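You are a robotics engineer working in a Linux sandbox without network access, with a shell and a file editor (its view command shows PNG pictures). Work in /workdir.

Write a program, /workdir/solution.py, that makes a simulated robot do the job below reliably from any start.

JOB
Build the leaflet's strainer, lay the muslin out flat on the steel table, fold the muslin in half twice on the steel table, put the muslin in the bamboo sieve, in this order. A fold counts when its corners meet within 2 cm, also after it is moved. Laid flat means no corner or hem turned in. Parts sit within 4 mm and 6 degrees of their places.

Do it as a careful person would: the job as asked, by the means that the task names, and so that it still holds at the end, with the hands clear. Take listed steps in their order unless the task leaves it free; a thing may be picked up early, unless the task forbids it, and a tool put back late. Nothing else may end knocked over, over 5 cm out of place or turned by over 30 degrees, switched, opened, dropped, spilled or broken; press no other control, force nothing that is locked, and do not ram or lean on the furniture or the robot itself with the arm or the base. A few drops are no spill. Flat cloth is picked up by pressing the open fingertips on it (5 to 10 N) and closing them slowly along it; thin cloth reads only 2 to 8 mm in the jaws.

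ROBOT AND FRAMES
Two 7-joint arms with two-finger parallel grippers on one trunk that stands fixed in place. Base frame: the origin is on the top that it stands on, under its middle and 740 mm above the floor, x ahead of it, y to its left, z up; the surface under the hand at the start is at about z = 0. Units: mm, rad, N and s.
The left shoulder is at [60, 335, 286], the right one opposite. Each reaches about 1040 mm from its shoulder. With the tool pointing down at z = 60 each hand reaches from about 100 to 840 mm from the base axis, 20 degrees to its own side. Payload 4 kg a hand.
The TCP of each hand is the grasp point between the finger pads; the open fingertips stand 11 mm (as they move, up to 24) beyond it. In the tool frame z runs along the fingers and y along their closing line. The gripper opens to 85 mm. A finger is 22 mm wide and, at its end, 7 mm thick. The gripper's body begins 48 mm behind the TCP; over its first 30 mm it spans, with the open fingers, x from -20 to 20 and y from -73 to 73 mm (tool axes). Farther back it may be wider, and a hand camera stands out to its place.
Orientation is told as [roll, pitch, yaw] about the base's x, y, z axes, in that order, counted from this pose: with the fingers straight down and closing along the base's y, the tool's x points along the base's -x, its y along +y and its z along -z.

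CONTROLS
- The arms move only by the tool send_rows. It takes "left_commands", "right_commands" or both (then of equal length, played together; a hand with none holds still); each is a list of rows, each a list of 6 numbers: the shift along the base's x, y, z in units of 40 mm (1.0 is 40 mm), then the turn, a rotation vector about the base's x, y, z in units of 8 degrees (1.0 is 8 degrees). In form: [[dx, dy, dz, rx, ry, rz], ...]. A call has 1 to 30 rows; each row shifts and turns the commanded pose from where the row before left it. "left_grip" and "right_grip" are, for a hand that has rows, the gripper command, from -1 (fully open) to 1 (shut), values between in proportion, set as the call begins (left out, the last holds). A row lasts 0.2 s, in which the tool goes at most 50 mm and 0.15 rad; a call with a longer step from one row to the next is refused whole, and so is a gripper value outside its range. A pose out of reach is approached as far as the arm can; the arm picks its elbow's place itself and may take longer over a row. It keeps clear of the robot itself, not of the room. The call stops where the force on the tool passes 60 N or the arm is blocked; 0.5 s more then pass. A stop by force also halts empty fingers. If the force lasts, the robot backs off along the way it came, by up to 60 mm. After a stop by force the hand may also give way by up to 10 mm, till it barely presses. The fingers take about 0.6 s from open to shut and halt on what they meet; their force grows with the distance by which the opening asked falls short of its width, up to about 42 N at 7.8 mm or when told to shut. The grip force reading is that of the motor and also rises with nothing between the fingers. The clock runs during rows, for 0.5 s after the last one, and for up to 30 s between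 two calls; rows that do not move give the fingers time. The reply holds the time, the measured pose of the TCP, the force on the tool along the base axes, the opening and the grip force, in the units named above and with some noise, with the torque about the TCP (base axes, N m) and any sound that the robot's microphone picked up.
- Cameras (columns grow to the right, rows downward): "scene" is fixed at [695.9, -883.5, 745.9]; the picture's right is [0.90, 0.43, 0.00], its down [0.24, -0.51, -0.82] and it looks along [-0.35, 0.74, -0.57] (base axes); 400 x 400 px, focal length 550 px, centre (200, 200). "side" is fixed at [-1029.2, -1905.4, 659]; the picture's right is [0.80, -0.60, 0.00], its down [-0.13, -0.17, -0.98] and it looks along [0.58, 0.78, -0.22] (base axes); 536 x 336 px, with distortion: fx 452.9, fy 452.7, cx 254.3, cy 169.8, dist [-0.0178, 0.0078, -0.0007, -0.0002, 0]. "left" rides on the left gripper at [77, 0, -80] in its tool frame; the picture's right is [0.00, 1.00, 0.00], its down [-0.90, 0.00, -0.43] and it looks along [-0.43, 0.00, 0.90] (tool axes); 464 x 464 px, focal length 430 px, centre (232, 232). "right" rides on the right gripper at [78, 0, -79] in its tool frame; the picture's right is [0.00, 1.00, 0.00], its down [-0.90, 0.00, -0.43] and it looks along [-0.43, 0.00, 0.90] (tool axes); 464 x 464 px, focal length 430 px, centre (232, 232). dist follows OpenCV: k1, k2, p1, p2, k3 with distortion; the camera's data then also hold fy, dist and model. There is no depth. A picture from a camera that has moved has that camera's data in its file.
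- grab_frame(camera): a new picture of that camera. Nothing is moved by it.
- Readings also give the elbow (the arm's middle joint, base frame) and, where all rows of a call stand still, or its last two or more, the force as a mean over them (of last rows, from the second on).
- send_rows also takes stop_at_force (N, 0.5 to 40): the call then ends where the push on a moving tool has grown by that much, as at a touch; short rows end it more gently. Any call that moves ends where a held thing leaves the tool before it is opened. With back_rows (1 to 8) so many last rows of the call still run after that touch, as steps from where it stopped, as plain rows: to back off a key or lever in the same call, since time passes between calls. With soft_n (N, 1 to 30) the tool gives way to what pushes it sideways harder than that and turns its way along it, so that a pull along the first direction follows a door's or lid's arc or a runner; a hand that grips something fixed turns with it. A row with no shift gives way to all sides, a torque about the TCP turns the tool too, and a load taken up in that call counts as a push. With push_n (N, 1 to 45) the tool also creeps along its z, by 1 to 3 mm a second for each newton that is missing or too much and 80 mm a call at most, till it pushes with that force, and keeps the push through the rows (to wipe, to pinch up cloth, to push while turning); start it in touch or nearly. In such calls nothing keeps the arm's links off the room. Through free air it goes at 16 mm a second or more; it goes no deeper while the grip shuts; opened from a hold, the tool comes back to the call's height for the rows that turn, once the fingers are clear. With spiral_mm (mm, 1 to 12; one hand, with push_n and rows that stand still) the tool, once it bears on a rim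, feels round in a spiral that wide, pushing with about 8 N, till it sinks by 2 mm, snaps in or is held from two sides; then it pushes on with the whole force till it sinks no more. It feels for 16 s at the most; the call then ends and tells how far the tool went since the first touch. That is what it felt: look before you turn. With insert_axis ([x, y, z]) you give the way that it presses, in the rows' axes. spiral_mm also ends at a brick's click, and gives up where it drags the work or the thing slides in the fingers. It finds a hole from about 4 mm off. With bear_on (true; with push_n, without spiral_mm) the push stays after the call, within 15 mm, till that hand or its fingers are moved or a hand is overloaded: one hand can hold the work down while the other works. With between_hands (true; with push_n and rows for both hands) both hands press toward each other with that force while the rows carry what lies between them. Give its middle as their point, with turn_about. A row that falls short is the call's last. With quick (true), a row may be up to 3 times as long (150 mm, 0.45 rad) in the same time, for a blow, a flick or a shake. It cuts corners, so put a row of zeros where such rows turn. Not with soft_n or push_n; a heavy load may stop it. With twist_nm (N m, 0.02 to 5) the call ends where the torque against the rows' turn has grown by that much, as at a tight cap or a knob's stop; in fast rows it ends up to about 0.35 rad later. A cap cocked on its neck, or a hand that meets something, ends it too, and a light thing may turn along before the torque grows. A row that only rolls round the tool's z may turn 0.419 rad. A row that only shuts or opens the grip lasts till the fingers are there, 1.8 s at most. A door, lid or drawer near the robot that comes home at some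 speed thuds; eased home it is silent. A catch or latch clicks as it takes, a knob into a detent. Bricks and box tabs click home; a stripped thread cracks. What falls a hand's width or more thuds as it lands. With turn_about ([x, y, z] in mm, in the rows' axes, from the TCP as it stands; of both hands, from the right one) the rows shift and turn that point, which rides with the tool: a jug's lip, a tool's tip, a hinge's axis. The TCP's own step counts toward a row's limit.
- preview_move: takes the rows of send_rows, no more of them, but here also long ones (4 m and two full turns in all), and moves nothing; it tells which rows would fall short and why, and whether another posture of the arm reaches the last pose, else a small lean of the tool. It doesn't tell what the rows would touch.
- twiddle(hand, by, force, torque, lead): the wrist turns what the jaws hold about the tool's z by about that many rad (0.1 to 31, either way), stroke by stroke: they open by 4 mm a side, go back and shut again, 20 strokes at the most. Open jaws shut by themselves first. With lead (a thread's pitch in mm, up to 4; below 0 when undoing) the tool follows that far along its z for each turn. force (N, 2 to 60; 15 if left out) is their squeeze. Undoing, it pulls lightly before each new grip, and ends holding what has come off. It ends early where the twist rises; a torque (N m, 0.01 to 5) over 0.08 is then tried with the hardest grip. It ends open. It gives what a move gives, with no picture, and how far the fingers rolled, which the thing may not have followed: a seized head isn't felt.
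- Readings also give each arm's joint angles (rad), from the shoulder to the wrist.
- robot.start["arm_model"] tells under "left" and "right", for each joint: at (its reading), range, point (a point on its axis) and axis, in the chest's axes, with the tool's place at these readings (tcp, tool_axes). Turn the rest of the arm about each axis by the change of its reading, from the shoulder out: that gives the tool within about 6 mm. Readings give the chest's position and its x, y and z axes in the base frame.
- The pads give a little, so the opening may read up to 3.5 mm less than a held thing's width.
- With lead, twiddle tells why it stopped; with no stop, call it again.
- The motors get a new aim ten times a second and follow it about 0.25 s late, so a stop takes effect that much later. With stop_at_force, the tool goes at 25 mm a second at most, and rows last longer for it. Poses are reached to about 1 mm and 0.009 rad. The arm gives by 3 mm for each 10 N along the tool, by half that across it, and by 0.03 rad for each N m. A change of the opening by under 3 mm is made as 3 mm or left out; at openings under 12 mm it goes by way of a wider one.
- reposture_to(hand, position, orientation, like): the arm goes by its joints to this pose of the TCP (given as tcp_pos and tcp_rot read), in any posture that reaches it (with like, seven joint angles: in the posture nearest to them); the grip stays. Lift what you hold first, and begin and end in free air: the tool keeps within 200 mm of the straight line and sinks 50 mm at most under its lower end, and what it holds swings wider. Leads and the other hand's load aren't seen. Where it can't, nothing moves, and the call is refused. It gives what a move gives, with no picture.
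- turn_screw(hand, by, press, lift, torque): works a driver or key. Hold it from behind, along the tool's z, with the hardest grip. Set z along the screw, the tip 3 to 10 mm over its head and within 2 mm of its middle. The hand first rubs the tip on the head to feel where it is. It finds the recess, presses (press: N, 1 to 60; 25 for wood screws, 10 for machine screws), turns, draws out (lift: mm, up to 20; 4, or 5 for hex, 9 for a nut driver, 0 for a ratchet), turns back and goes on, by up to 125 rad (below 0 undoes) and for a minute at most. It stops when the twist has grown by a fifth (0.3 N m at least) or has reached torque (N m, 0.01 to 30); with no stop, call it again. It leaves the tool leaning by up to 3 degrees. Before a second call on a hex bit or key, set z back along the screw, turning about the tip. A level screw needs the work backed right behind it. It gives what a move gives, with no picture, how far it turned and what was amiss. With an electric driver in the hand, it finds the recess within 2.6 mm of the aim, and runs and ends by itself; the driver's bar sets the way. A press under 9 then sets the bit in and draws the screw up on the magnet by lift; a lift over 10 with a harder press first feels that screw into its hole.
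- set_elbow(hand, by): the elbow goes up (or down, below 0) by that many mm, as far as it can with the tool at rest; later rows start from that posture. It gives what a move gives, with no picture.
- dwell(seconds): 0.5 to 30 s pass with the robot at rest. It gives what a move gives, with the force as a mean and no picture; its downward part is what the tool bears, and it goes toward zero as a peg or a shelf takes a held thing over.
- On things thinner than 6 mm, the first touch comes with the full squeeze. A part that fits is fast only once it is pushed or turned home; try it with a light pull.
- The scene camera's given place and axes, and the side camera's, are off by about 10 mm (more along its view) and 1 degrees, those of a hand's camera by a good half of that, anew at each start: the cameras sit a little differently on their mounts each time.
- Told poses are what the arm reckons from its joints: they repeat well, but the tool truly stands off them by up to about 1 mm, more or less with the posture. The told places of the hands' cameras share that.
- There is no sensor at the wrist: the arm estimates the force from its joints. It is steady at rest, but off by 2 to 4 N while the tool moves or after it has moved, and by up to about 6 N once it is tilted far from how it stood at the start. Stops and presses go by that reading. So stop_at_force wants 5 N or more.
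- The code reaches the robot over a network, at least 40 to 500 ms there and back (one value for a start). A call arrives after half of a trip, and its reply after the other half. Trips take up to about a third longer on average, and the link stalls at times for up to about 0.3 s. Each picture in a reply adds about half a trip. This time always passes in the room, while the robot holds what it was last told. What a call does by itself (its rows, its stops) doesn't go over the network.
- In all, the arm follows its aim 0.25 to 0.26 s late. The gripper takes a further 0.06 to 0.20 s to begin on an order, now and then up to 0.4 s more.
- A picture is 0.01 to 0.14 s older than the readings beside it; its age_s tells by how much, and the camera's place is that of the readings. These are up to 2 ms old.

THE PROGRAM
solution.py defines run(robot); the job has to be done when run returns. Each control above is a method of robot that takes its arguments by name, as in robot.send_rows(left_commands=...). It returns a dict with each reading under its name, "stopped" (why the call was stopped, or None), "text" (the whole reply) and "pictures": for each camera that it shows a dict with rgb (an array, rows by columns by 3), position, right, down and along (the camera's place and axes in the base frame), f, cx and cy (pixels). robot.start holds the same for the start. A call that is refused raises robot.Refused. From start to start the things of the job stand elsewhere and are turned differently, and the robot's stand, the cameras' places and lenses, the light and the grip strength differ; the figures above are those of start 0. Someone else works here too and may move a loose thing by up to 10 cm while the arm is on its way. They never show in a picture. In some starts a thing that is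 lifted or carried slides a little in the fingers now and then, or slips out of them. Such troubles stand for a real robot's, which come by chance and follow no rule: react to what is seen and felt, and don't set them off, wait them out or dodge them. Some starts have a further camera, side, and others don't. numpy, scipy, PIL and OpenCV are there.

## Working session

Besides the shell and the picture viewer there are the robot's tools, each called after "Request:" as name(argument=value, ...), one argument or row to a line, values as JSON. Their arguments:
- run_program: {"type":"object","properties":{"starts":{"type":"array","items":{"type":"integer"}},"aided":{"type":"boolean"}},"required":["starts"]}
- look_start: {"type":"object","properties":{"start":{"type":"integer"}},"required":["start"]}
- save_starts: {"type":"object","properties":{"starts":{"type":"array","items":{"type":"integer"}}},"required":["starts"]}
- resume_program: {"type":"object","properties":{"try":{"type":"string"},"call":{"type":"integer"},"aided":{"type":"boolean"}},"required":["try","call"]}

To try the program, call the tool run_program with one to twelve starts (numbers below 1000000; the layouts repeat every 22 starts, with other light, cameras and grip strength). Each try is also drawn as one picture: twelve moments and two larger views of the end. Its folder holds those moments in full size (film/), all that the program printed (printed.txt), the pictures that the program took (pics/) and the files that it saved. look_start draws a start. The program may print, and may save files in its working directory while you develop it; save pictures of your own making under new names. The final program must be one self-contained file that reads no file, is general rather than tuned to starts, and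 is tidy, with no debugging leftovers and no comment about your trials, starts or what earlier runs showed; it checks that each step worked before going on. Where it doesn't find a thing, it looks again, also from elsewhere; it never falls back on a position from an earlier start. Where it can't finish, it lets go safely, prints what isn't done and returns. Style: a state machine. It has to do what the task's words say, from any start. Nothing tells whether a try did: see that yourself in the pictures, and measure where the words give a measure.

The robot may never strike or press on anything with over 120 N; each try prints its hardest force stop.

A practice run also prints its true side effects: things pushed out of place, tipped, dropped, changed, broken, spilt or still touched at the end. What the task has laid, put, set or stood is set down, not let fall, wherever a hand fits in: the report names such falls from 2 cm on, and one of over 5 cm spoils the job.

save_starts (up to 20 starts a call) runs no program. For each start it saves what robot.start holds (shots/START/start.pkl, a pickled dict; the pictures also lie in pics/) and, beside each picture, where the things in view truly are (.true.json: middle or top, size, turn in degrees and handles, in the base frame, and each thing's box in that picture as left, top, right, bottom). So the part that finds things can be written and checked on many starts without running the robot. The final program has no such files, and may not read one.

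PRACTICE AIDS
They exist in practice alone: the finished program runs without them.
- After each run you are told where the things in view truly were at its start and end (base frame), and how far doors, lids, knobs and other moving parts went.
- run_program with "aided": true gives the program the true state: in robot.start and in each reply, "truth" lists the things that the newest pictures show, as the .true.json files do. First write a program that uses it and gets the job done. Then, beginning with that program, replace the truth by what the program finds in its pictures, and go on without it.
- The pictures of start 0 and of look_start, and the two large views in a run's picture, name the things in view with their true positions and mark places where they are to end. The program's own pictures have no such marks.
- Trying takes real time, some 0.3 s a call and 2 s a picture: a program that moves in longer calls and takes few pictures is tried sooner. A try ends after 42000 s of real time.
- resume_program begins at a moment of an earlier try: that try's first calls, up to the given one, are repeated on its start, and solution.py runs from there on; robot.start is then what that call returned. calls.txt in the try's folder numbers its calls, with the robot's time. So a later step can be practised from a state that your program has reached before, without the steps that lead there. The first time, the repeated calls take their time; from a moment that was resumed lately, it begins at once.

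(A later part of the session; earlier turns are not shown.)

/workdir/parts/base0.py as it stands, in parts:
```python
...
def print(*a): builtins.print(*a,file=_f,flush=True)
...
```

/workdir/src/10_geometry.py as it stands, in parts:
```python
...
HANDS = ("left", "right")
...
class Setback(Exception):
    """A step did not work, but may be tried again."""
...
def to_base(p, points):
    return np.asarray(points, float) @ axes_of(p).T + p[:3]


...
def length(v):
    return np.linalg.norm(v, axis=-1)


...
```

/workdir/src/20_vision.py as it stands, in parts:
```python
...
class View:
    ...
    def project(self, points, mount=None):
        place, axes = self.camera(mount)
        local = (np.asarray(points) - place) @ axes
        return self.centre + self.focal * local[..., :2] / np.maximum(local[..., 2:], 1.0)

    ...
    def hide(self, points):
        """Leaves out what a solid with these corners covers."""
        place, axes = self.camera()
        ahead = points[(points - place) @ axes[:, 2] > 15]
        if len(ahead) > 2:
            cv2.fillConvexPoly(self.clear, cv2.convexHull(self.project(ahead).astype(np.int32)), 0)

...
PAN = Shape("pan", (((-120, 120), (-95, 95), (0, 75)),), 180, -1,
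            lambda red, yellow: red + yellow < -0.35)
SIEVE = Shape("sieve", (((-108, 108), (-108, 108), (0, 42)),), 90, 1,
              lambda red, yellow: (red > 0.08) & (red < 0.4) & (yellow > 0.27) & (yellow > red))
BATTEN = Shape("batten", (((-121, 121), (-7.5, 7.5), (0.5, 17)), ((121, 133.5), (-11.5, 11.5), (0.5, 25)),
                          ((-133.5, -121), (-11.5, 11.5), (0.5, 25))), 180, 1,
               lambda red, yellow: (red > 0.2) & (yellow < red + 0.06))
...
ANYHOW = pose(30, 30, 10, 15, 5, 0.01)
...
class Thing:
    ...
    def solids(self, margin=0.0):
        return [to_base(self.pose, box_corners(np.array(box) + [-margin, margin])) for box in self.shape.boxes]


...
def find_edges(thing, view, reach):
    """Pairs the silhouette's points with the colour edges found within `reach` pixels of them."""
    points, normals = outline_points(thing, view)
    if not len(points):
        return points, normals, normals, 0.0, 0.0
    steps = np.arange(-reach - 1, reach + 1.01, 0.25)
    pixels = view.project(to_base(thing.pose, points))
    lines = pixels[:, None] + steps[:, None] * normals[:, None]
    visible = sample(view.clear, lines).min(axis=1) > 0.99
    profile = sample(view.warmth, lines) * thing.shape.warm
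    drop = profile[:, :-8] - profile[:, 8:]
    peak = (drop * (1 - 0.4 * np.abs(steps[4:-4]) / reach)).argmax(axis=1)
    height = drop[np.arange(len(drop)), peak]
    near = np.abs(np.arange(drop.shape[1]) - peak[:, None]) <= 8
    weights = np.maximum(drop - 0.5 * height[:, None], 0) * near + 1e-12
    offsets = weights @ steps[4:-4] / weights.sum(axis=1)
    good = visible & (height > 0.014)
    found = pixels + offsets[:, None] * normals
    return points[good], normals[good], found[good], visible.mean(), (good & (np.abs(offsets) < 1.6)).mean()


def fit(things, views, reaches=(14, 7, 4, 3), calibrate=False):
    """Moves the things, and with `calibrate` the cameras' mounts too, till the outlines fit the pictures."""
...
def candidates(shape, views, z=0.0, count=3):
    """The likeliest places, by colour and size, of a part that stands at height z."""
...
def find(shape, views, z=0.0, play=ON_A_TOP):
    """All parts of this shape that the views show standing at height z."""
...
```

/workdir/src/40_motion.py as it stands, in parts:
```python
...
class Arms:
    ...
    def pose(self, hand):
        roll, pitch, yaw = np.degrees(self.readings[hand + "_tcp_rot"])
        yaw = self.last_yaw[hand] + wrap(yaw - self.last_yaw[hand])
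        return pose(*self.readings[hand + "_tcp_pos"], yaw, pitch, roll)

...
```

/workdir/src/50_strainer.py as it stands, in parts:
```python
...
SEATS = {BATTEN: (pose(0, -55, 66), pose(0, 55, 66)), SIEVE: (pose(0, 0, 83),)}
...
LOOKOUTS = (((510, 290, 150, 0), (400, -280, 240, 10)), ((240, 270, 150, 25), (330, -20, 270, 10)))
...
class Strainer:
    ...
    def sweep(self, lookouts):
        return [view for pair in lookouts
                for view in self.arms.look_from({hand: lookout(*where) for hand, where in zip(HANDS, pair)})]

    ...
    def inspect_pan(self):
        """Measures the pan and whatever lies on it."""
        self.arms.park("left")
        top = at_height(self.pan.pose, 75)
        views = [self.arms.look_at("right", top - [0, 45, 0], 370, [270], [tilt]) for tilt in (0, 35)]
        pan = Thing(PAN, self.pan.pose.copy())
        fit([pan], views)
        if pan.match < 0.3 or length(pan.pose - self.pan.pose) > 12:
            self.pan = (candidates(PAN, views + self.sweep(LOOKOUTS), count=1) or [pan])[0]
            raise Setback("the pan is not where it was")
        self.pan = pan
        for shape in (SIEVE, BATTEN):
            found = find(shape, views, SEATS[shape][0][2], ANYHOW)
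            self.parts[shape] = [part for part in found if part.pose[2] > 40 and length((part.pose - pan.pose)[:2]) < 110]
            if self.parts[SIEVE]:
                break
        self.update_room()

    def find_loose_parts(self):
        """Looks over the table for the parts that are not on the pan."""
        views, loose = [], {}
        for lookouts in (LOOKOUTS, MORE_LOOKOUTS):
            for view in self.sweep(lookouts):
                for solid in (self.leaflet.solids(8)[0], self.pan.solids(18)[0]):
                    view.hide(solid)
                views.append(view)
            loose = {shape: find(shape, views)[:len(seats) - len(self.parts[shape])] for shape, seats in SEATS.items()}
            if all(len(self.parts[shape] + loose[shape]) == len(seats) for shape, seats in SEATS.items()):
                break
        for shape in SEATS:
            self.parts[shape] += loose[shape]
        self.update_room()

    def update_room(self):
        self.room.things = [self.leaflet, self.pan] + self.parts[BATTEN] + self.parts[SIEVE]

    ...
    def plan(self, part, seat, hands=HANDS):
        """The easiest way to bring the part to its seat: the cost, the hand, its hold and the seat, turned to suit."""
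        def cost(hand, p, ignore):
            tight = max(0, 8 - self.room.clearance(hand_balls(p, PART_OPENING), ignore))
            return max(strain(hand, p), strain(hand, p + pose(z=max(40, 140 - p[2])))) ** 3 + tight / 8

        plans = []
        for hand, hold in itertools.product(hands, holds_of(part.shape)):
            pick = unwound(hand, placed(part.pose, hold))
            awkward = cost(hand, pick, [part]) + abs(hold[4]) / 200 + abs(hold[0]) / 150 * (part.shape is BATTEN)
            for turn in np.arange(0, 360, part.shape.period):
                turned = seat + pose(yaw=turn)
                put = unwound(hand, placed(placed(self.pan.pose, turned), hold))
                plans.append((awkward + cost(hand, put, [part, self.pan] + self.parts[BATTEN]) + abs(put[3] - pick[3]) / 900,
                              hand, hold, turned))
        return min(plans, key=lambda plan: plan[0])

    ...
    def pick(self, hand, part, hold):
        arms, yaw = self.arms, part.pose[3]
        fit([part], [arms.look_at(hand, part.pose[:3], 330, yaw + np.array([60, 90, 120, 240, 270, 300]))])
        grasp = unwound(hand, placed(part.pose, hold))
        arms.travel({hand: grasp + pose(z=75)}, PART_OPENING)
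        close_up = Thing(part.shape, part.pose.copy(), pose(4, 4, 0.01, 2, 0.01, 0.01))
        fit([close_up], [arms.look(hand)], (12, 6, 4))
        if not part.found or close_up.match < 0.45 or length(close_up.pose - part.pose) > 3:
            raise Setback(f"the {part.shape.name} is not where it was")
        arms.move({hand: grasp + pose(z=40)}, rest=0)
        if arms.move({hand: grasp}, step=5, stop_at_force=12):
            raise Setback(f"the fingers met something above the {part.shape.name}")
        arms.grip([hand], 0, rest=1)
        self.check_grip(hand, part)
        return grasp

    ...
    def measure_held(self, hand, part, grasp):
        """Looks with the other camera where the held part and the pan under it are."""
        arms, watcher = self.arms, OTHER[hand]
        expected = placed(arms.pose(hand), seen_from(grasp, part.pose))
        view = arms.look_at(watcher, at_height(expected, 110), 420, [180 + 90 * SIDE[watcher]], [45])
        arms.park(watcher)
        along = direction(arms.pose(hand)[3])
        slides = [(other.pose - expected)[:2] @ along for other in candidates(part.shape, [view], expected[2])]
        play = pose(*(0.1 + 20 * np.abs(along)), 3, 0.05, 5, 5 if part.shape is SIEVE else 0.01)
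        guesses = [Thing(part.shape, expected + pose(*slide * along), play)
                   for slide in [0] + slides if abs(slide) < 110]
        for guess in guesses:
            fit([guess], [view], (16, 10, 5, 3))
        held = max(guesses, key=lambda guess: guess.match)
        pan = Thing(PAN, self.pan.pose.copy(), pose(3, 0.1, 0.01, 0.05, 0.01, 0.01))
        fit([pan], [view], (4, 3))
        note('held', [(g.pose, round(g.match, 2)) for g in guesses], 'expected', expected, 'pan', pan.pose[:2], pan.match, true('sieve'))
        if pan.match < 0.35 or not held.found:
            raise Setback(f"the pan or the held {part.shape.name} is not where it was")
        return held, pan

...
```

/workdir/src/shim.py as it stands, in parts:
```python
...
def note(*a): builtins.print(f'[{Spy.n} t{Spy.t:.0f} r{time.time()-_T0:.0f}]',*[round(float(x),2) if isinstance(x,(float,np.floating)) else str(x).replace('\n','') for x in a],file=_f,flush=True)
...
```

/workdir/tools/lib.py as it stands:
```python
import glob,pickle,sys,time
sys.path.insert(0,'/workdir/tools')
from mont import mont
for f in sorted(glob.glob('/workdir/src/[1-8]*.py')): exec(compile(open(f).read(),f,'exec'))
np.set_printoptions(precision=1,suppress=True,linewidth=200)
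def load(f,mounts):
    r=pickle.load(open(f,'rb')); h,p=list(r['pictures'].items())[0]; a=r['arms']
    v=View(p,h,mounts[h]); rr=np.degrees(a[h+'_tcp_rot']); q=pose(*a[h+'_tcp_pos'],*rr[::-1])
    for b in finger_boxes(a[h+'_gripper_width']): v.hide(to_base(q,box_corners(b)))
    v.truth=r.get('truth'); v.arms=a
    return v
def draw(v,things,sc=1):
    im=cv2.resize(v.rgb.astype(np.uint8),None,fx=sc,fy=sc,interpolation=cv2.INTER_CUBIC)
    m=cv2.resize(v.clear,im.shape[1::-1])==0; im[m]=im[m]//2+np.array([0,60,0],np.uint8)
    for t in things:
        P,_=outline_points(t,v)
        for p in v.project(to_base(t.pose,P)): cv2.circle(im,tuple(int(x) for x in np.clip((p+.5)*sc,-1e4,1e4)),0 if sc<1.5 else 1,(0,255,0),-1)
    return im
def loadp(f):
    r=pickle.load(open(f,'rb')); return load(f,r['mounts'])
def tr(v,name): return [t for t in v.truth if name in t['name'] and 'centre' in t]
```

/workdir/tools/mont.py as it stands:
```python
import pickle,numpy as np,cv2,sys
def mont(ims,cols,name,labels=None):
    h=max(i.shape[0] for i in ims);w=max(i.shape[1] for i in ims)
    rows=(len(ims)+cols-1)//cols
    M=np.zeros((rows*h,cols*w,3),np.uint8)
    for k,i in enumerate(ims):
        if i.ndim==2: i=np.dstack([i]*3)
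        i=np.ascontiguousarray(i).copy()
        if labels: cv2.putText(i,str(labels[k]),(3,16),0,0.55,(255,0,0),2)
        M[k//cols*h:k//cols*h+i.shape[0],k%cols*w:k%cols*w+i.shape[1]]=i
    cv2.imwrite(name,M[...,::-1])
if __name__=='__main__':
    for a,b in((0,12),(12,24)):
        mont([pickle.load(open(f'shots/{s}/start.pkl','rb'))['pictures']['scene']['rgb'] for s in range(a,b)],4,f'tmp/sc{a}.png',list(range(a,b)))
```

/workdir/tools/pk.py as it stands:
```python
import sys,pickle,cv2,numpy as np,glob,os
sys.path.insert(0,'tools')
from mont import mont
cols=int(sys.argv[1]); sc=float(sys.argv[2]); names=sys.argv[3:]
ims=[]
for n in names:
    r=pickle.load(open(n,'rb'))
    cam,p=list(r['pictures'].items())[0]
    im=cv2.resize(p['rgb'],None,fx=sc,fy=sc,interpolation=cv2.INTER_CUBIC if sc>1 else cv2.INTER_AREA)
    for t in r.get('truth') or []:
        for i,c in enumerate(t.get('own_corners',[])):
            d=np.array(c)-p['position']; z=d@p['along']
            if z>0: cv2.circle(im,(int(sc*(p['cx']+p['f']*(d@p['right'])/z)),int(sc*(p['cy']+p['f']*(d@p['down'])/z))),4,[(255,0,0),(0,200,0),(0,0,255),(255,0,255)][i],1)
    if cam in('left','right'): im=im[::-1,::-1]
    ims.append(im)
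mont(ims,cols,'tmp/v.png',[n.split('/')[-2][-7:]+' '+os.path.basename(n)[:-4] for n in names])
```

```bash
cd /workdir; cat > tools/lg.sh <<'E'
#!/bin/bash
# compact log
cat "$1/log.txt" | sed -E 's/np\.float64//g; s/array//g; s/\.0([],) ])/\1/g; s/ +/ /g; s/, /,/g; s/\[ /[/g; s/-0\. /0 /g; s/\. / /g' | grep -v "reposture_to \[\]" | cut -c1-${2:-260}
E
chmod +x tools/lg.sh; tools/lg.sh runs/010_start0 | head -22; echo; tools/lg.sh runs/010_start14 | head -16; grep -c reposture runs/010*/log.txt; grep -h "touched\|spiral" runs/010*/log.txt | grep -o "\(True\|False\|spiral\) \[[^]]*\]" | sed -E 's/ +/ /g' | cut -c1-24 | paste - - - - -
```

```text
[18 t41 r52] survey {'left': ([0.5,5.7,2.1,0 ,-0.1,-0.2]),'right': ([-1.3,10.4,-4.2,0.5,0.5,0.1])} [518 -167 0 -4.5 26 0 ] 728 -506 403.0
[25 t77 r72] pan [340.3 -369.4 0 -0.1 0 0 ] 0.89 [] [([340,-370,38],0,0)] [([520,203,13],-94,0),([342,234,13],-103,0),([162,147,21],3,0)]
[43 t119 r104] held [(([338.1,-425.1,114.7,-0.4,0.3,0.2]),(0.92)),(([338.1,-425.1,114.8,-0.4,0.3,0.2]),(0.92))] expected [339.3 -425.1 115.6 -0.4 -0.1 0.2] pan [339.1 -369.5] 0.7 [([520,203,13],-94,0),([339,-425,128],180,0),([162,147,21],3,0)]
[46 t125 r108] touched right [340 -424.1 94 179.9 0.4 0 ] False [0.7 -0.7 -0.1 -0.2 -0.1 0 ] [-2.2 0.1 3.7] [([520,203,13],-94,0),([341,-425,79],180,0),([162,147,21],3,0)]
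[52 t135 r116] pan [340.1 -369.5 0 -0.2 0 0 ] 0.89 [(([340.5,-424.9,66.3,-0.6,0 ,0 ]),(0.96))] [([340,-370,38],0,0)] [([520,203,13],-94,0),([341,-425,79],180,0),([162,147,21],3,0)]
[67 t167 r137] ! send_rows ['stopped in row 6 (right hand): the held thing left the tool; the commanded pose is now the measured one']
[67 t167 r137] SETBACK stopped in row 6 (right hand): the held thing left the tool; the commanded pose is now the measured one
[73 t180 r146] pan [340.3 -369.5 0 -0.1 0 0 ] 0.89 [(([340.7,-424.9,66.2,-0.6,0.1,0 ]),(0.96))] [([340,-370,38],0,0)] [([525,204,13],-95,0),([341,-425,79],180,0),([162,147,21],3,0)]
[87 t211 r167] SETBACK the batten is not between the fingers
[93 t225 r176] pan [340.4 -369.5 0 -0.2 0 0 ] 0.89 [(([340.7,-425.2,65.7,-0.5,-0.1,0 ]),(0.95))] [([340,-370,38],0,0)] [([581,188,13],-92,0),([341,-425,79],180,0),([162,147,21],3,0)]
[112 t272 r210] held [(([340.1,-315.2,114.3,179.6,-0.4,0.2]),(0.97)),(([340.1,-315.2,114.3,179.6,-0.4,0.2]),(0.97)),(([340.1,-315.2,114.3,179.6,-0.4,0.2]),(0.96)),(([340.1,-315.2,114.3,179.6,-0.4,0.2]),(0.98))] expected [340.5 -315.1 115.6 179.6 0.1 0.2] pan [
[115 t277 r215] touched right [339.4 -314.4 96.6 179.8 -19.6 0 ] False [0.3 0 0.4 0 0 0 ] [-0.9 -1.3 4.1] [([341,-314,79],0,0),([341,-425,79],180,0),([162,147,21],3,0)]
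[121 t289 r224] pan [340.4 -369.4 0 -0.2 0 0 ] 0.88 [(([340.8,-313.8,66.8,-0.3,0.1,0 ]),(0.87)),(([340.6,-424.9,66.2,-0.5,0 ,0 ]),(0.96))] [([340,-370,38],0,0)] [([340,-314,79],0,0),([341,-425,79],180,0),([162,147,21],3,0)]
[139 t329 r256] held [(([341.4,-366.2,125.8,-0.1,-0.4,0 ]),(0.83)),(([341.5,-355.9,127.3,-0.1,0.9,-2.2]),(0.69))] expected [341.5 -369.9 132.1 -0.1 -0.3 -0.2] pan [340 -369.4] 0.6 [([340,-314,79],0,0),([341,-425,79],180,0),([340,-369,145],0,0)]
[142 t334 r261] touched right [443.9 -373 124.4 269.8 0.1 -0.4] True [0.7 0.2 2.2 0 0.1 0 ] [-0.3 -1.6 0 ] [([340,-314,79],0,0),([341,-425,79],180,0),([340,-372,104],0,0)]
[155 t355 r275] SETBACK the pan is not where it was
[160 t366 r281] pan [354.7 -369.5 0 -0.2 0 0 ] 0.32 [(([340.8,-313.8,66.8,-0.3,0.1,0 ]),(0.87)),(([340.6,-424.9,66.2,-0.5,0 ,0 ]),(0.96)),(([339.6,-371.4,84.2,-0.3,-0.1,0 ]),(0.98))] [([340,-370,38],0,0)] [([340,-314,79],0,0),([341,-425,79],180,0),([340,-372,1
[178 t404 r310] held [(([353 ,-369.5,130.1,-0.4,0.5,1.5]),(0.93)),(([353 ,-369.5,130.1,-0.4,0.5,1.5]),(0.93))] expected [353.7 -369.4 132.2 -0.4 0 0.5] pan [350.6 -369.6] 0.5 [([340,-315,79],0,0),([341,-425,79],180,0),([354,-370,153],0,1)]
[183 t413 r318] SETBACK the pan or the held sieve is not where it was
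[189 t423 r325] pan [355.2 -369.3 0 -0.1 0 0 ] 0.32 [(([340.8,-313.8,66.8,-0.3,0.1,0 ]),(0.87)),(([340.6,-424.9,66.2,-0.5,0 ,0 ]),(0.96)),(([339.9,-372.3,83.8,-0.5,0 ,0 ]),(0.96))] [([340,-370,38],0,0)] [([341,-315,79],0,0),([341,-425,79],180,0),([340,-373,104
[207 t461 r355] held [(([353.3,-369.4,129.2,-0.3,-0.2,1.2]),(0.93)),(([353.3,-369.4,129.3,-0.3,-0.2,1.1]),(0.93))] expected [354.7 -369.3 131.8 -0.3 -0.1 0.6] pan [351.8 -369.3] 0.48 [([341,-315,79],0,0),([341,-425,79],180,0),([354,-370,151],0,1)]
[212 t470 r364] SETBACK the pan or the held sieve is not where it was

[18 t38 r50] survey {'left': ([6.4,4.1,5.2,-0.4,-0.9,0.2]),'right': ([1.1,3.2,2.6,0.3,0.3,-0.2])} [494 -176 0 0 26 0.] 728 -455 451.0
[24 t66 r68] pan [339.3 -319.8 0 0.2 0 0 ] 0.89 [] [([340,-320,38],0,0)] [([436,286,13],-112,0),([594,298,13],58,0),([229,214,21],-89,0)]
[42 t103 r96] held [(([340.2,-374.6,119.4,0.5,0.3,-0.2]),(0.98)),(([340.2,-374.6,119.4,0.5,0.3,-0.2]),(0.98))] expected [339.1 -374.5 116.5 0.5 0.1 -0.2] pan [339.4 -319.8] 0.81 [([341,-375,132],-180,0),([594,298,13],58,0),([229,214,21],-89,0)]
[45 t108 r101] touched right [358.4 -374.7 91.4 180.2 10.2 -0.1] True [0.6 0.1 0.5 0.1 -0.1 0.3] [-1 0.1 2.1] [([341,-375,79],-180,0),([594,298,13],58,0),([229,214,21],-89,0)]
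[51 t117 r107] pan [339.5 -319.7 0 0.3 0 0 ] 0.9 [(([340.4,-374.8,66.6,0.4,0.1,0 ]),(0.95))] [([340,-320,38],0,0)] [([341,-375,79],-180,0),([594,298,13],58,0),([229,214,21],-89,0)]
[70 t156 r138] held [(([338 ,-265.1,116.8,0.6,0 ,0 ]),(0.86)),(([338 ,-265.1,116.9,0.6,0 ,0 ]),(0.85)),(([338 ,-265.1,116.9,0.6,0 ,0 ]),(0.86))] expected [339.2 -265.2 116.3 0.6 0 0 ] pan [339.8 -319.6] 0.7 [([341,-375,79],-180,0),([340,-265,129],1,0),([229,21
[73 t160 r142] touched left [340.6 -264.7 92.4 0.3 0 0.1] False [-0.1 -0.8 0.7 0.1 -0.1 -0.1] [-1.1 1.2 4.9] [([341,-375,79],-180,0),([341,-265,79],0,0),([229,214,21],-89,0)]
[80 t174 r151] pan [339.5 -320 0 0.3 0 0 ] 0.9 [(([341 ,-264.7,66.9,0.4,0.2,0 ]),(0.82)),(([340.4,-375.1,66.3,0.4,0.2,0 ]),(0.96))] [([340,-320,38],0,0)] [([341,-375,79],-180,0),([341,-265,79],0,0),([229,214,21],-89,0)]
[98 t209 r178] held [(([338.6,-319.4,131.2,0.2,0.6,-1.1]),(0.96)),(([338.6,-319.4,131.2,0.2,0.6,-1.1]),(0.96))] expected [339.1 -319.6 132.3 0.2 0.2 -0.3] pan [339.6 -320 ] 0.41 [([341,-375,79],-180,0),([341,-265,79],0,0),([339,-318,153],-90,1)]
[101 t213 r181] touched right [340.4 -423.9 117.6 180.3 0.4 -0.9] False [0.5 -0.1 -0.5 -0.1 -0.2 -0.3] [1.5 0.4 5.2] [([341,-375,79],-180,0),([341,-265,79],0,0),([341,-319,105],-90,1)]
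[113 t228 r193] SETBACK the pan is not where it was
[118 t236 r198] pan [354.8 -319 0 0.4 0 0 ] 0.35 [(([341 ,-264.7,66.9,0.4,0.2,0 ]),(0.82)),(([340.4,-375.1,66.3,0.4,0.2,0 ]),(0.96)),(([339.9,-318.9,83.9,0.4,0 ,0 ]),(0.96))] [([340,-320,38],0,0)] [([341,-375,79],-180,0),([341,-265,79],0,0),([340,-319,104],-90
[136 t269 r223] held [(([355.6,-319.1,132.3,0.4,0 ,0.9]),(0.91)),(([355.6,-319 ,132.3,0.4,0 ,0.9]),(0.91))] expected [354.8 -319.1 132.7 0.4 0.1 0.2] pan [353.3 -319 ] 0.38 [([341,-376,79],-180,0),([341,-266,79],0,0),([356,-320,153],-90,1)]
[139 t273 r227] touched left [351.6 -215 117.3 180.4 -0.1 0.7] False [0.5 -0.7 1.1 0 0.5 1.2] [0 1.4 4.6] [([341,-376,79],-180,0),([341,-266,79],0,0),([355,-320,109],-90,3)]
[152 t291 r240] SETBACK the pan is not where it was
[157 t300 r246] pan [339.3 -320.1 0 0.3 0 0 ] 0.34 [(([341 ,-264.7,66.9,0.4,0.2,0 ]),(0.82)),(([340.4,-375.1,66.3,0.4,0.2,0 ]),(0.96)),(([354.1,-320.9,88.4,0.7,-2.4,0 ]),(0.95))] [([340,-320,38],0,0)] [([341,-376,79],-180,0),([341,-266,79],0,0),([354,-321,109]
runs/010_start0/log.txt:6
runs/010_start1/log.txt:10
runs/010_start11/log.txt:7
runs/010_start14/log.txt:4
runs/010_start20/log.txt:9
runs/010_start9/log.txt:7
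False [ 0.7 -0.7 -0.1 -0	False [ 0.3 -0. 0.4 -0. 	True [ 0.7 0.2 2.2 0. 0.	False [ 0.7 -0.6 0.1 0. 	True [-0.4 0.1 1.3 0. -0
True [-0.6 -0.2 1. -0. -	True [ 0.6 0.1 0.5 0.1 -	False [-0.1 -0.8 0.7 0.1	False [ 0.5 -0.1 -0.5 -0	False [ 0.5 -0.7 1.1 -0.
False [ 0.5 0. 0.1 0.4 -	False [ 0.7 0.2 0.7 -0.2	False [ 0.5 0.5 0.3 0.2 	False [-0.5 -0.1 0.7 0. 	True [ 0.8 -0. 3. -0.2 -
True [-0.1 -1.3 3.6 0. 0	False [ 0.1 -0.5 -0.8 -0	False [-0.3 -0.3 0.3 0. 	False [ 0.1 -0.3 -0.9 0.	False [-0.3 -0.2 0.2 0.1
```

```bash
cd /workdir && python3 - <<'E'
s=open('src/20_vision.py').read()
s=s.replace('''    pixels = view.project(to_base(thing.pose, points))
    lines = pixels[:, None] + steps[:, None] * normals[:, None]
''','''    places = to_base(thing.pose, points)
    pixels = view.project(places)
    strides = normals * np.maximum(1, 330 / length(places - view.told_place))[:, None]
    lines = pixels[:, None] + steps[:, None] * strides[:, None]
''').replace("found = pixels + offsets[:, None] * normals","found = pixels + offsets[:, None] * strides")
open('src/20_vision.py','w').write(s)
s=open('src/50_strainer.py').read()
a=s.index('        pan = Thing(PAN, self.pan.pose.copy())\n'); b=s.index('    def find_loose_parts')
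s=s[:a]+'''        for shape in (SIEVE, BATTEN):
            found = find(shape, views, SEATS[shape][0][2], ANYHOW)
            self.parts[shape] = [part for part in found if part.pose[2] > 40 and length(part.pose[:2] - top[:2]) < 110]
            for part, view in itertools.product(self.parts[shape], views):
                for solid in part.solids():
                    view.hide(solid)
            if self.parts[SIEVE]:
                break
        pan = Thing(PAN, self.pan.pose.copy())
        fit([pan], views, (7, 4, 3))
        note('panfit', pan.pose, pan.seen, pan.match)
        if pan.match < 0.55 or length(pan.pose - self.pan.pose) > 12:
            self.pan = (candidates(PAN, self.sweep(LOOKOUTS), count=1) or [self.pan])[0]
            raise Setback("the pan is not where it was")
        self.pan = pan
        self.update_room()

'''+s[b:]
s=s.replace('''            for turn in np.arange(0, 360, part.shape.period):
                turned = seat + pose(yaw=turn)
''','''            for turned in (seat - pose(yaw=hold[3]), seat - pose(yaw=hold[3] + 180)):
''')
s=s.replace('''        pan = Thing(PAN, self.pan.pose.copy(), pose(3, 0.1''','''        for solid in held.solids():
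            view.hide(solid)
        pan = Thing(PAN, self.pan.pose.copy(), pose(3, 0.1''')
s=s.replace("(12, 6, 4))","(6, 4, 3))")
open('src/50_strainer.py','w').write(s)
E
cat > tools/t2.py <<'E'
exec(open('/workdir/tools/lib.py').read())
for s in (0,1,9,11,14,20):
  F=sorted(glob.glob(f'runs/010_start{s}/p*.pkl')); out=[]; prev=None
  for f in F:
    v=loadp(f); a=v.arms; p=np.array(a[v.hand+'_tcp_pos'])
    if a[v.hand+'_gripper_width']<40:
        t=min(tr(v,'sieve'),key=lambda t:length(p[:2]-t['centre'][:2])-90*('bamboo' in t['name'])); sh=SIEVE if 'bamboo' in t['name'] else BATTEN
        c=Thing(sh,pose(*t['centre'][:2],t['foot_top_z'][0],t['yaw']),pose(4,4,.01,2,.01,.01)); p0=c.pose.copy(); fit([c],[v],(6,4,3))
        out.append('%s%.2f/%.2f/%.1f'%(sh.name[0],c.seen,c.match,length(c.pose-p0)))
    S=tr(v,'bamboo')
    if v.hand=='right' and S and S[0]['centre'][2]==104 and abs(np.degrees(a['right_tcp_rot'][1])+9.5)<1:
        P=tr(v,'pan')[0]; V=[prev,v]; sv=find(SIEVE,V,83,ANYHOW)[0]
        for w in V: w.hide(sv.solids()[0])
        pan=Thing(PAN,pose(*P['centre'][:2])); fit([pan],V,(7,4,3)); out.append('PAN %s %.2f/%.2f S %s'%(pan.pose[:2]-P['centre'][:2],pan.seen,pan.match,sv.pose[:2]-S[0]['centre'][:2]))
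    prev=v
  print(s,*out)
E
python3 tools/t2.py
```

```text
0 b0.74/0.97/1.2 b0.68/0.99/1.7 b0.68/0.99/2.2 b0.64/0.98/2.6 s0.25/1.00/0.5 PAN [0.4 0.8] 0.26/1.00 S [-0.2  0.5] PAN [0.5 0.3] 0.18/1.00 S [-0.4  0.6] s0.26/1.00/2.4 PAN [0.2 0.8] 0.26/1.00 S [-0.1  0.7] s0.26/1.00/2.3 PAN [0.5 0.8] 0.29/1.00 S [0.4 0.5] s0.26/1.00/1.7
1 b0.70/0.84/1.4 b0.69/0.84/1.2 b0.69/0.83/0.6 b0.69/0.83/1.0 b0.66/1.00/0.1 b0.70/0.83/0.8 b0.67/0.99/0.2 b0.66/0.99/0.2 b0.69/0.87/0.8
9 b0.67/0.88/2.1 b0.67/0.86/1.7 b0.67/0.86/1.6 b0.66/0.99/2.3 s0.21/1.00/1.2 PAN [0. 0.] 0.00/0.00 S [ 1.  -0.2] PAN [0. 0.] 0.00/0.00 S [1.3 0.1] s0.21/1.00/2.6 PAN [ 1.5 -0.2] 0.10/1.00 S [1.6 0.3] s0.22/1.00/1.0 PAN [ 1.5 -0. ] 0.28/1.00 S [ 0.6 -0.1] s0.21/1.00/1.1
11 b0.69/0.98/0.7 b0.62/0.98/3.2 s0.25/1.00/0.7 PAN [0. 0.] 0.00/0.00 S [-0.2 -0.4] PAN [0. 0.] 0.00/0.00 S [-0.2 -0. ] s0.24/1.00/1.8 PAN [0. 0.] 0.00/0.00 S [-0.8 -0.4] s0.25/1.00/1.9 PAN [0. 0.] 0.00/0.00 S [-0.  -0.3] s0.24/1.00/2.1 PAN [0. 0.] 0.00/0.00 S [ 0.1 -0.8] s0.24/1.00/2.3 PAN [ 0.2 -0.1] 0.06/0.72 S [ 0.1 -0.2] s0.25/1.00/1.7
14 b0.68/1.00/1.4 b0.70/0.97/1.0 s0.25/1.00/1.8 PAN [0. 0.] 0.00/0.00 S [-0.1  0.1] PAN [0. 0.] 0.00/0.00 S [-0.1  0.1] s0.24/1.00/1.4 s0.28/0.86/0.6 PAN [-0.6  0.2] 0.21/1.00 S [-1.  -0.1] PAN [-0.3 -0.3] 0.15/1.00 S [-1.  -0.2] s0.25/1.00/0.7
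20 b0.71/0.98/2.3 b0.69/0.99/0.5 s0.26/1.00/1.0 PAN [-0.  1.] 0.26/1.00 S [0.1 0.2] PAN [0.  0.6] 0.21/0.49 S [-0.   0.1] PAN [0.  0.6] 0.20/1.00 S [-0.2  0.4] s0.26/1.00/1.9 s0.26/1.00/1.6 PAN [0.2 0.7] 0.24/1.00 S [-0.1  0.2]
```

```bash
cd /workdir && sed -i 's/for tilt in (0, 35)\]/for tilt in (0, 52)]/; s/length(close_up.pose - part.pose) > 3:/length(close_up.pose - part.pose) > 5:/' src/50_strainer.py && cat > tools/t2.py <<'E'
exec(open('/workdir/tools/lib.py').read())
ims=[]
V=[loadp(sorted(glob.glob(f'runs/010_start{s}/p*.pkl'))[-3]) for s in (1,11,14)]+[load(f,{h:pose() for h in HANDS}) for f in glob.glob('runs/007*/p*_flat.pkl')[:3]]
for v in V:
    r,y=v.tint
    ims+=[np.clip(v.balanced,0,255).astype(np.uint8)]+[np.clip(40+a,0,255).astype(np.uint8) for a in ((r+y)*500,v.warmth*2000)]
mont([cv2.resize(i,None,fx=.65,fy=.65,interpolation=cv2.INTER_AREA) for i in ims],6,'tmp/v.png')
E
python3 tools/t2.py
```

```text
(no output)
```

View /workdir/tmp/v.png

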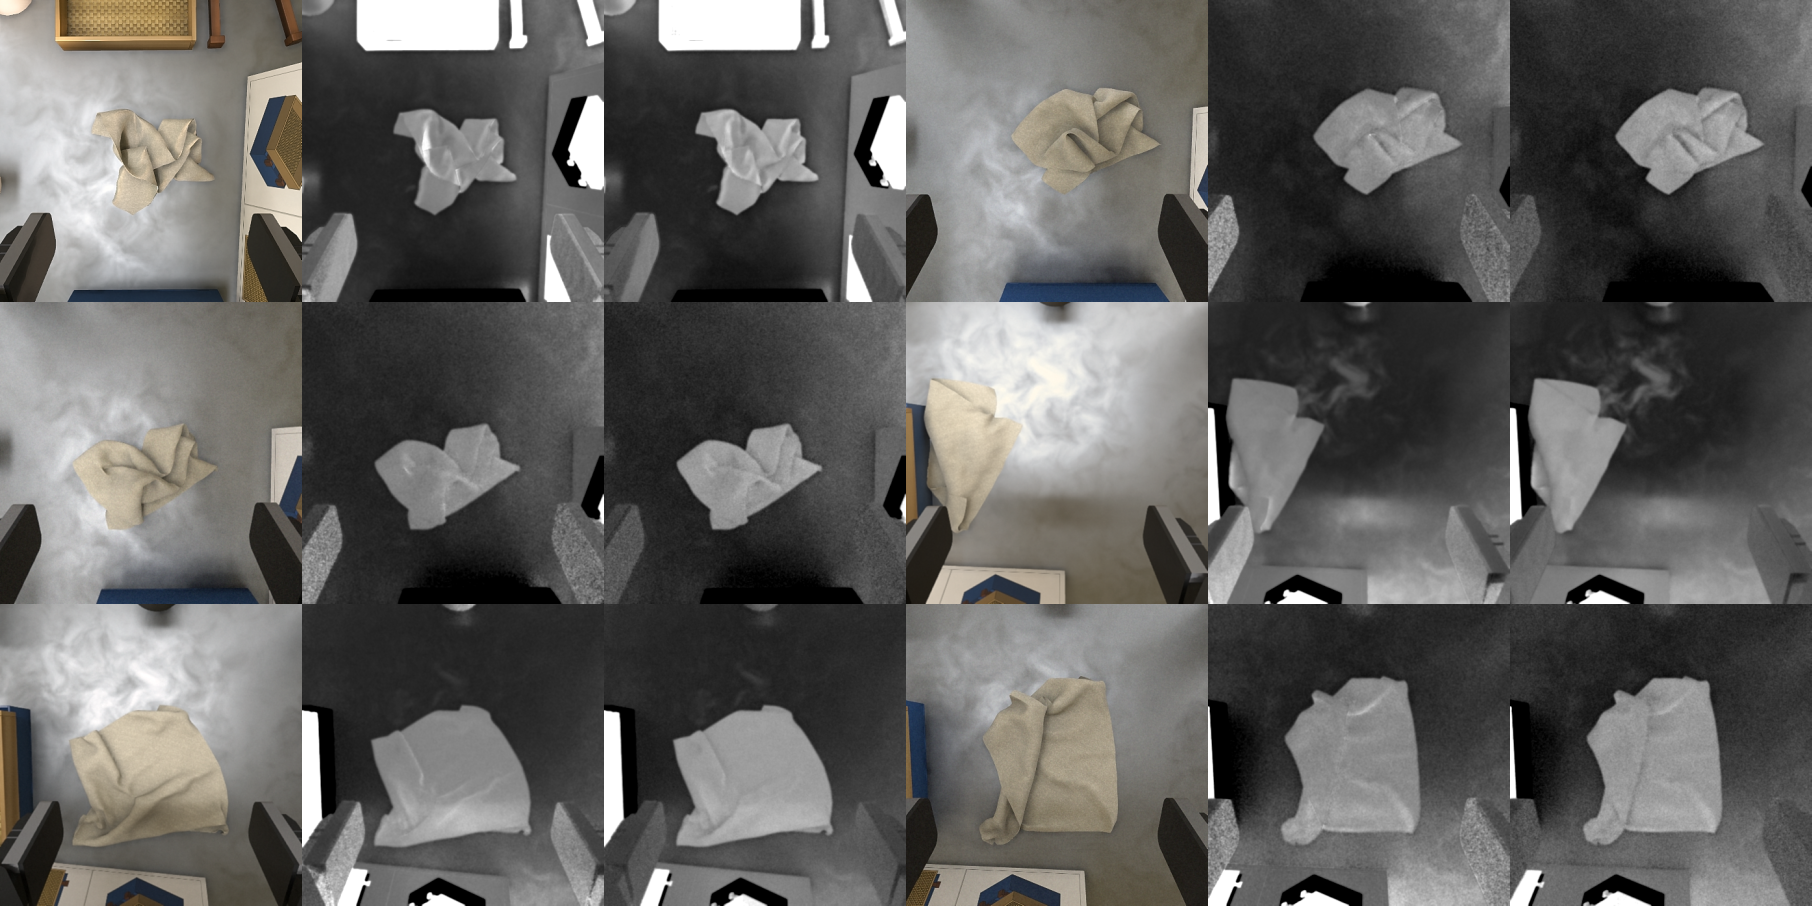

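```bash
cd /workdir && grep -h "^touch\|^push\|^close\|^lift" runs/006_start0/log.txt runs/007_start*/log.txt | awk '{print}' | sed -E 's/ +/ /g; s/err \[[^]]*\]//; s/ j \[.*//; s/ t [0-9.]+//' | grep -v " 9[0-9]\.[0-9]* \| 11[0-9]\.[0-9]* -\?0\." | head -36; python3 tools/pk.py 4 0.8 runs/006_start0/p*.pkl
```

```text
touch 3 right at [ 195. -156.7 47.9 -45.3 -0.1 -0.8]  F [-1. 0.1 0.3] w 40.4 0.1
push 4 right at [ 195.2 -156.8 45.4 -45.3 -0.2 -0.8]  F [-1. -0.2 2.4] w 40.4 0.0
close 6 right at [ 195.2 -156.9 44.5 -45.3 -0.1 -0.8]  F [ 0.8 -1.1 2.6] w 20.4 0.0
close 7 right at [ 195.7 -155.3 43.3 -45.3 -0.2 -0.8]  F [ 0.6 -1.5 2.2] w 0.0 30.7
touch 13 left at [370.2 -81.7 24.1 89.7 0.1 -0.1]  F [-2.5 2.3 1.5] w 40.4 0.2
push 14 left at [370.5 -82.3 23.8 89.7 0.2 -0.1]  F [-1.4 0.4 5.4] w 40.4 0.8
close 16 left at [370.2 -83.3 25.4 89.6 0.3 0.1]  F [-2.4 -0.4 6.5] w 20.0 0.4
close 17 left at [370.5 -83.3 25.5 89.7 0.1 -0.5]  F [-1.9 -0.8 5.9] w 2.3 15.5
touch 44 right at [318.9 -69.4 25.7 -19.9 0.1 -0.1]  F [0.1 0.5 0.4] w 40.0 0.6
close 46 right at [318.8 -67.7 26.9 -19.8 -0.1 -0.1]  F [0.6 0.9 6.1] w 2.5 32.4
lift 47 right at [318.7 -70. 31.9 -19.8 -0.1 -0.1]  F [ 0.6 -0.5 -2.4] w 2.5 32.5
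touch 51 left at [451.2 -1.9 25.5 80.9 0. -0.2]  F [-1.6 -0.3 0.3] w 39.6 0.1
close 53 left at [450.6 -2.4 26.6 80.8 0.1 -0.2]  F [-2.3 0.4 6.2] w 1.1 33.1
lift 54 left at [450.5 -1.2 30.4 80.9 0.1 -0.1]  F [-0.6 1.1 -1.8] w 1.1 33.3
touch 52 right at [ 224. -111. 24.4 -47.1 -0.1 0.1]  F [-1.7 0.3 3.7] w 40.7 0.7
close 54 right at [ 223.6 -110.2 26.3 -47.1 -0.1 0.1]  F [-1.3 2.2 6.2] w 1.5 33.4
lift 55 right at [ 223.7 -111.3 32.1 -47.1 -0.1 -0.1]  F [-2.2 0.7 1.3] w 1.5 33.7
lift 62 left at [401.9 36.8 100.3 84.9 0.9 -0.2]  F [-1. -0.7 -0.1] w 0.0 25.7
touch 52 right at [ 232.3 -142.7 24.9 -26.2 0.1 -0.1]  F [0.6 0.6 1.6] w 40.7 0.4
close 54 right at [ 232.9 -141.4 26.1 -26.2 0. 0.3]  F [1.5 0.6 7.5] w 0.0 22.3
lift 55 right at [ 232.8 -142.4 32.8 -26.2 0. 0.1]  F [0.4 0.5 0.4] w 0.0 22.2
touch 59 left at [384.1 -52. 24.1 87.3 -0.1 0.2]  F [0.1 0.7 1.7] w 40.3 0.4
close 61 left at [384. -52.9 25.6 87.2 0.1 -0.1]  F [0.1 1.4 6.2] w 1.5 34.6
lift 62 left at [383. -51.9 29.2 87.2 0. 0. ]  F [0.3 0.1 1.1] w 1.5 34.8
touch 53 right at [ 262.6 -147.8 25. -38.7 0. -0.3]  F [-1.5 -1.2 1.5] w 40.5 0.3
close 55 right at [ 262.9 -146.5 26.2 -39.1 -0.1 0.2]  F [-0.6 -0.7 4.5] w 2.3 22.7
lift 56 right at [ 262. -148. 31.1 -39.1 0.2 -0.3]  F [-0.6 1. -0.3] w 2.3 23.2
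touch 60 left at [428.1 -80.1 24.6 83.6 0. -0.1]  F [-1.3 -1.8 1. ] w 40.7 0.4
close 62 left at [427.6 -80.9 26. 83.6 0.1 -0.1]  F [-1.3 -1.3 4.7] w 7.6 23.0
lift 63 left at [427.6 -80.5 30.8 83.6 0. -0.1]  F [ 0.4 -0.8 -0.4] w 7.6 22.7
```

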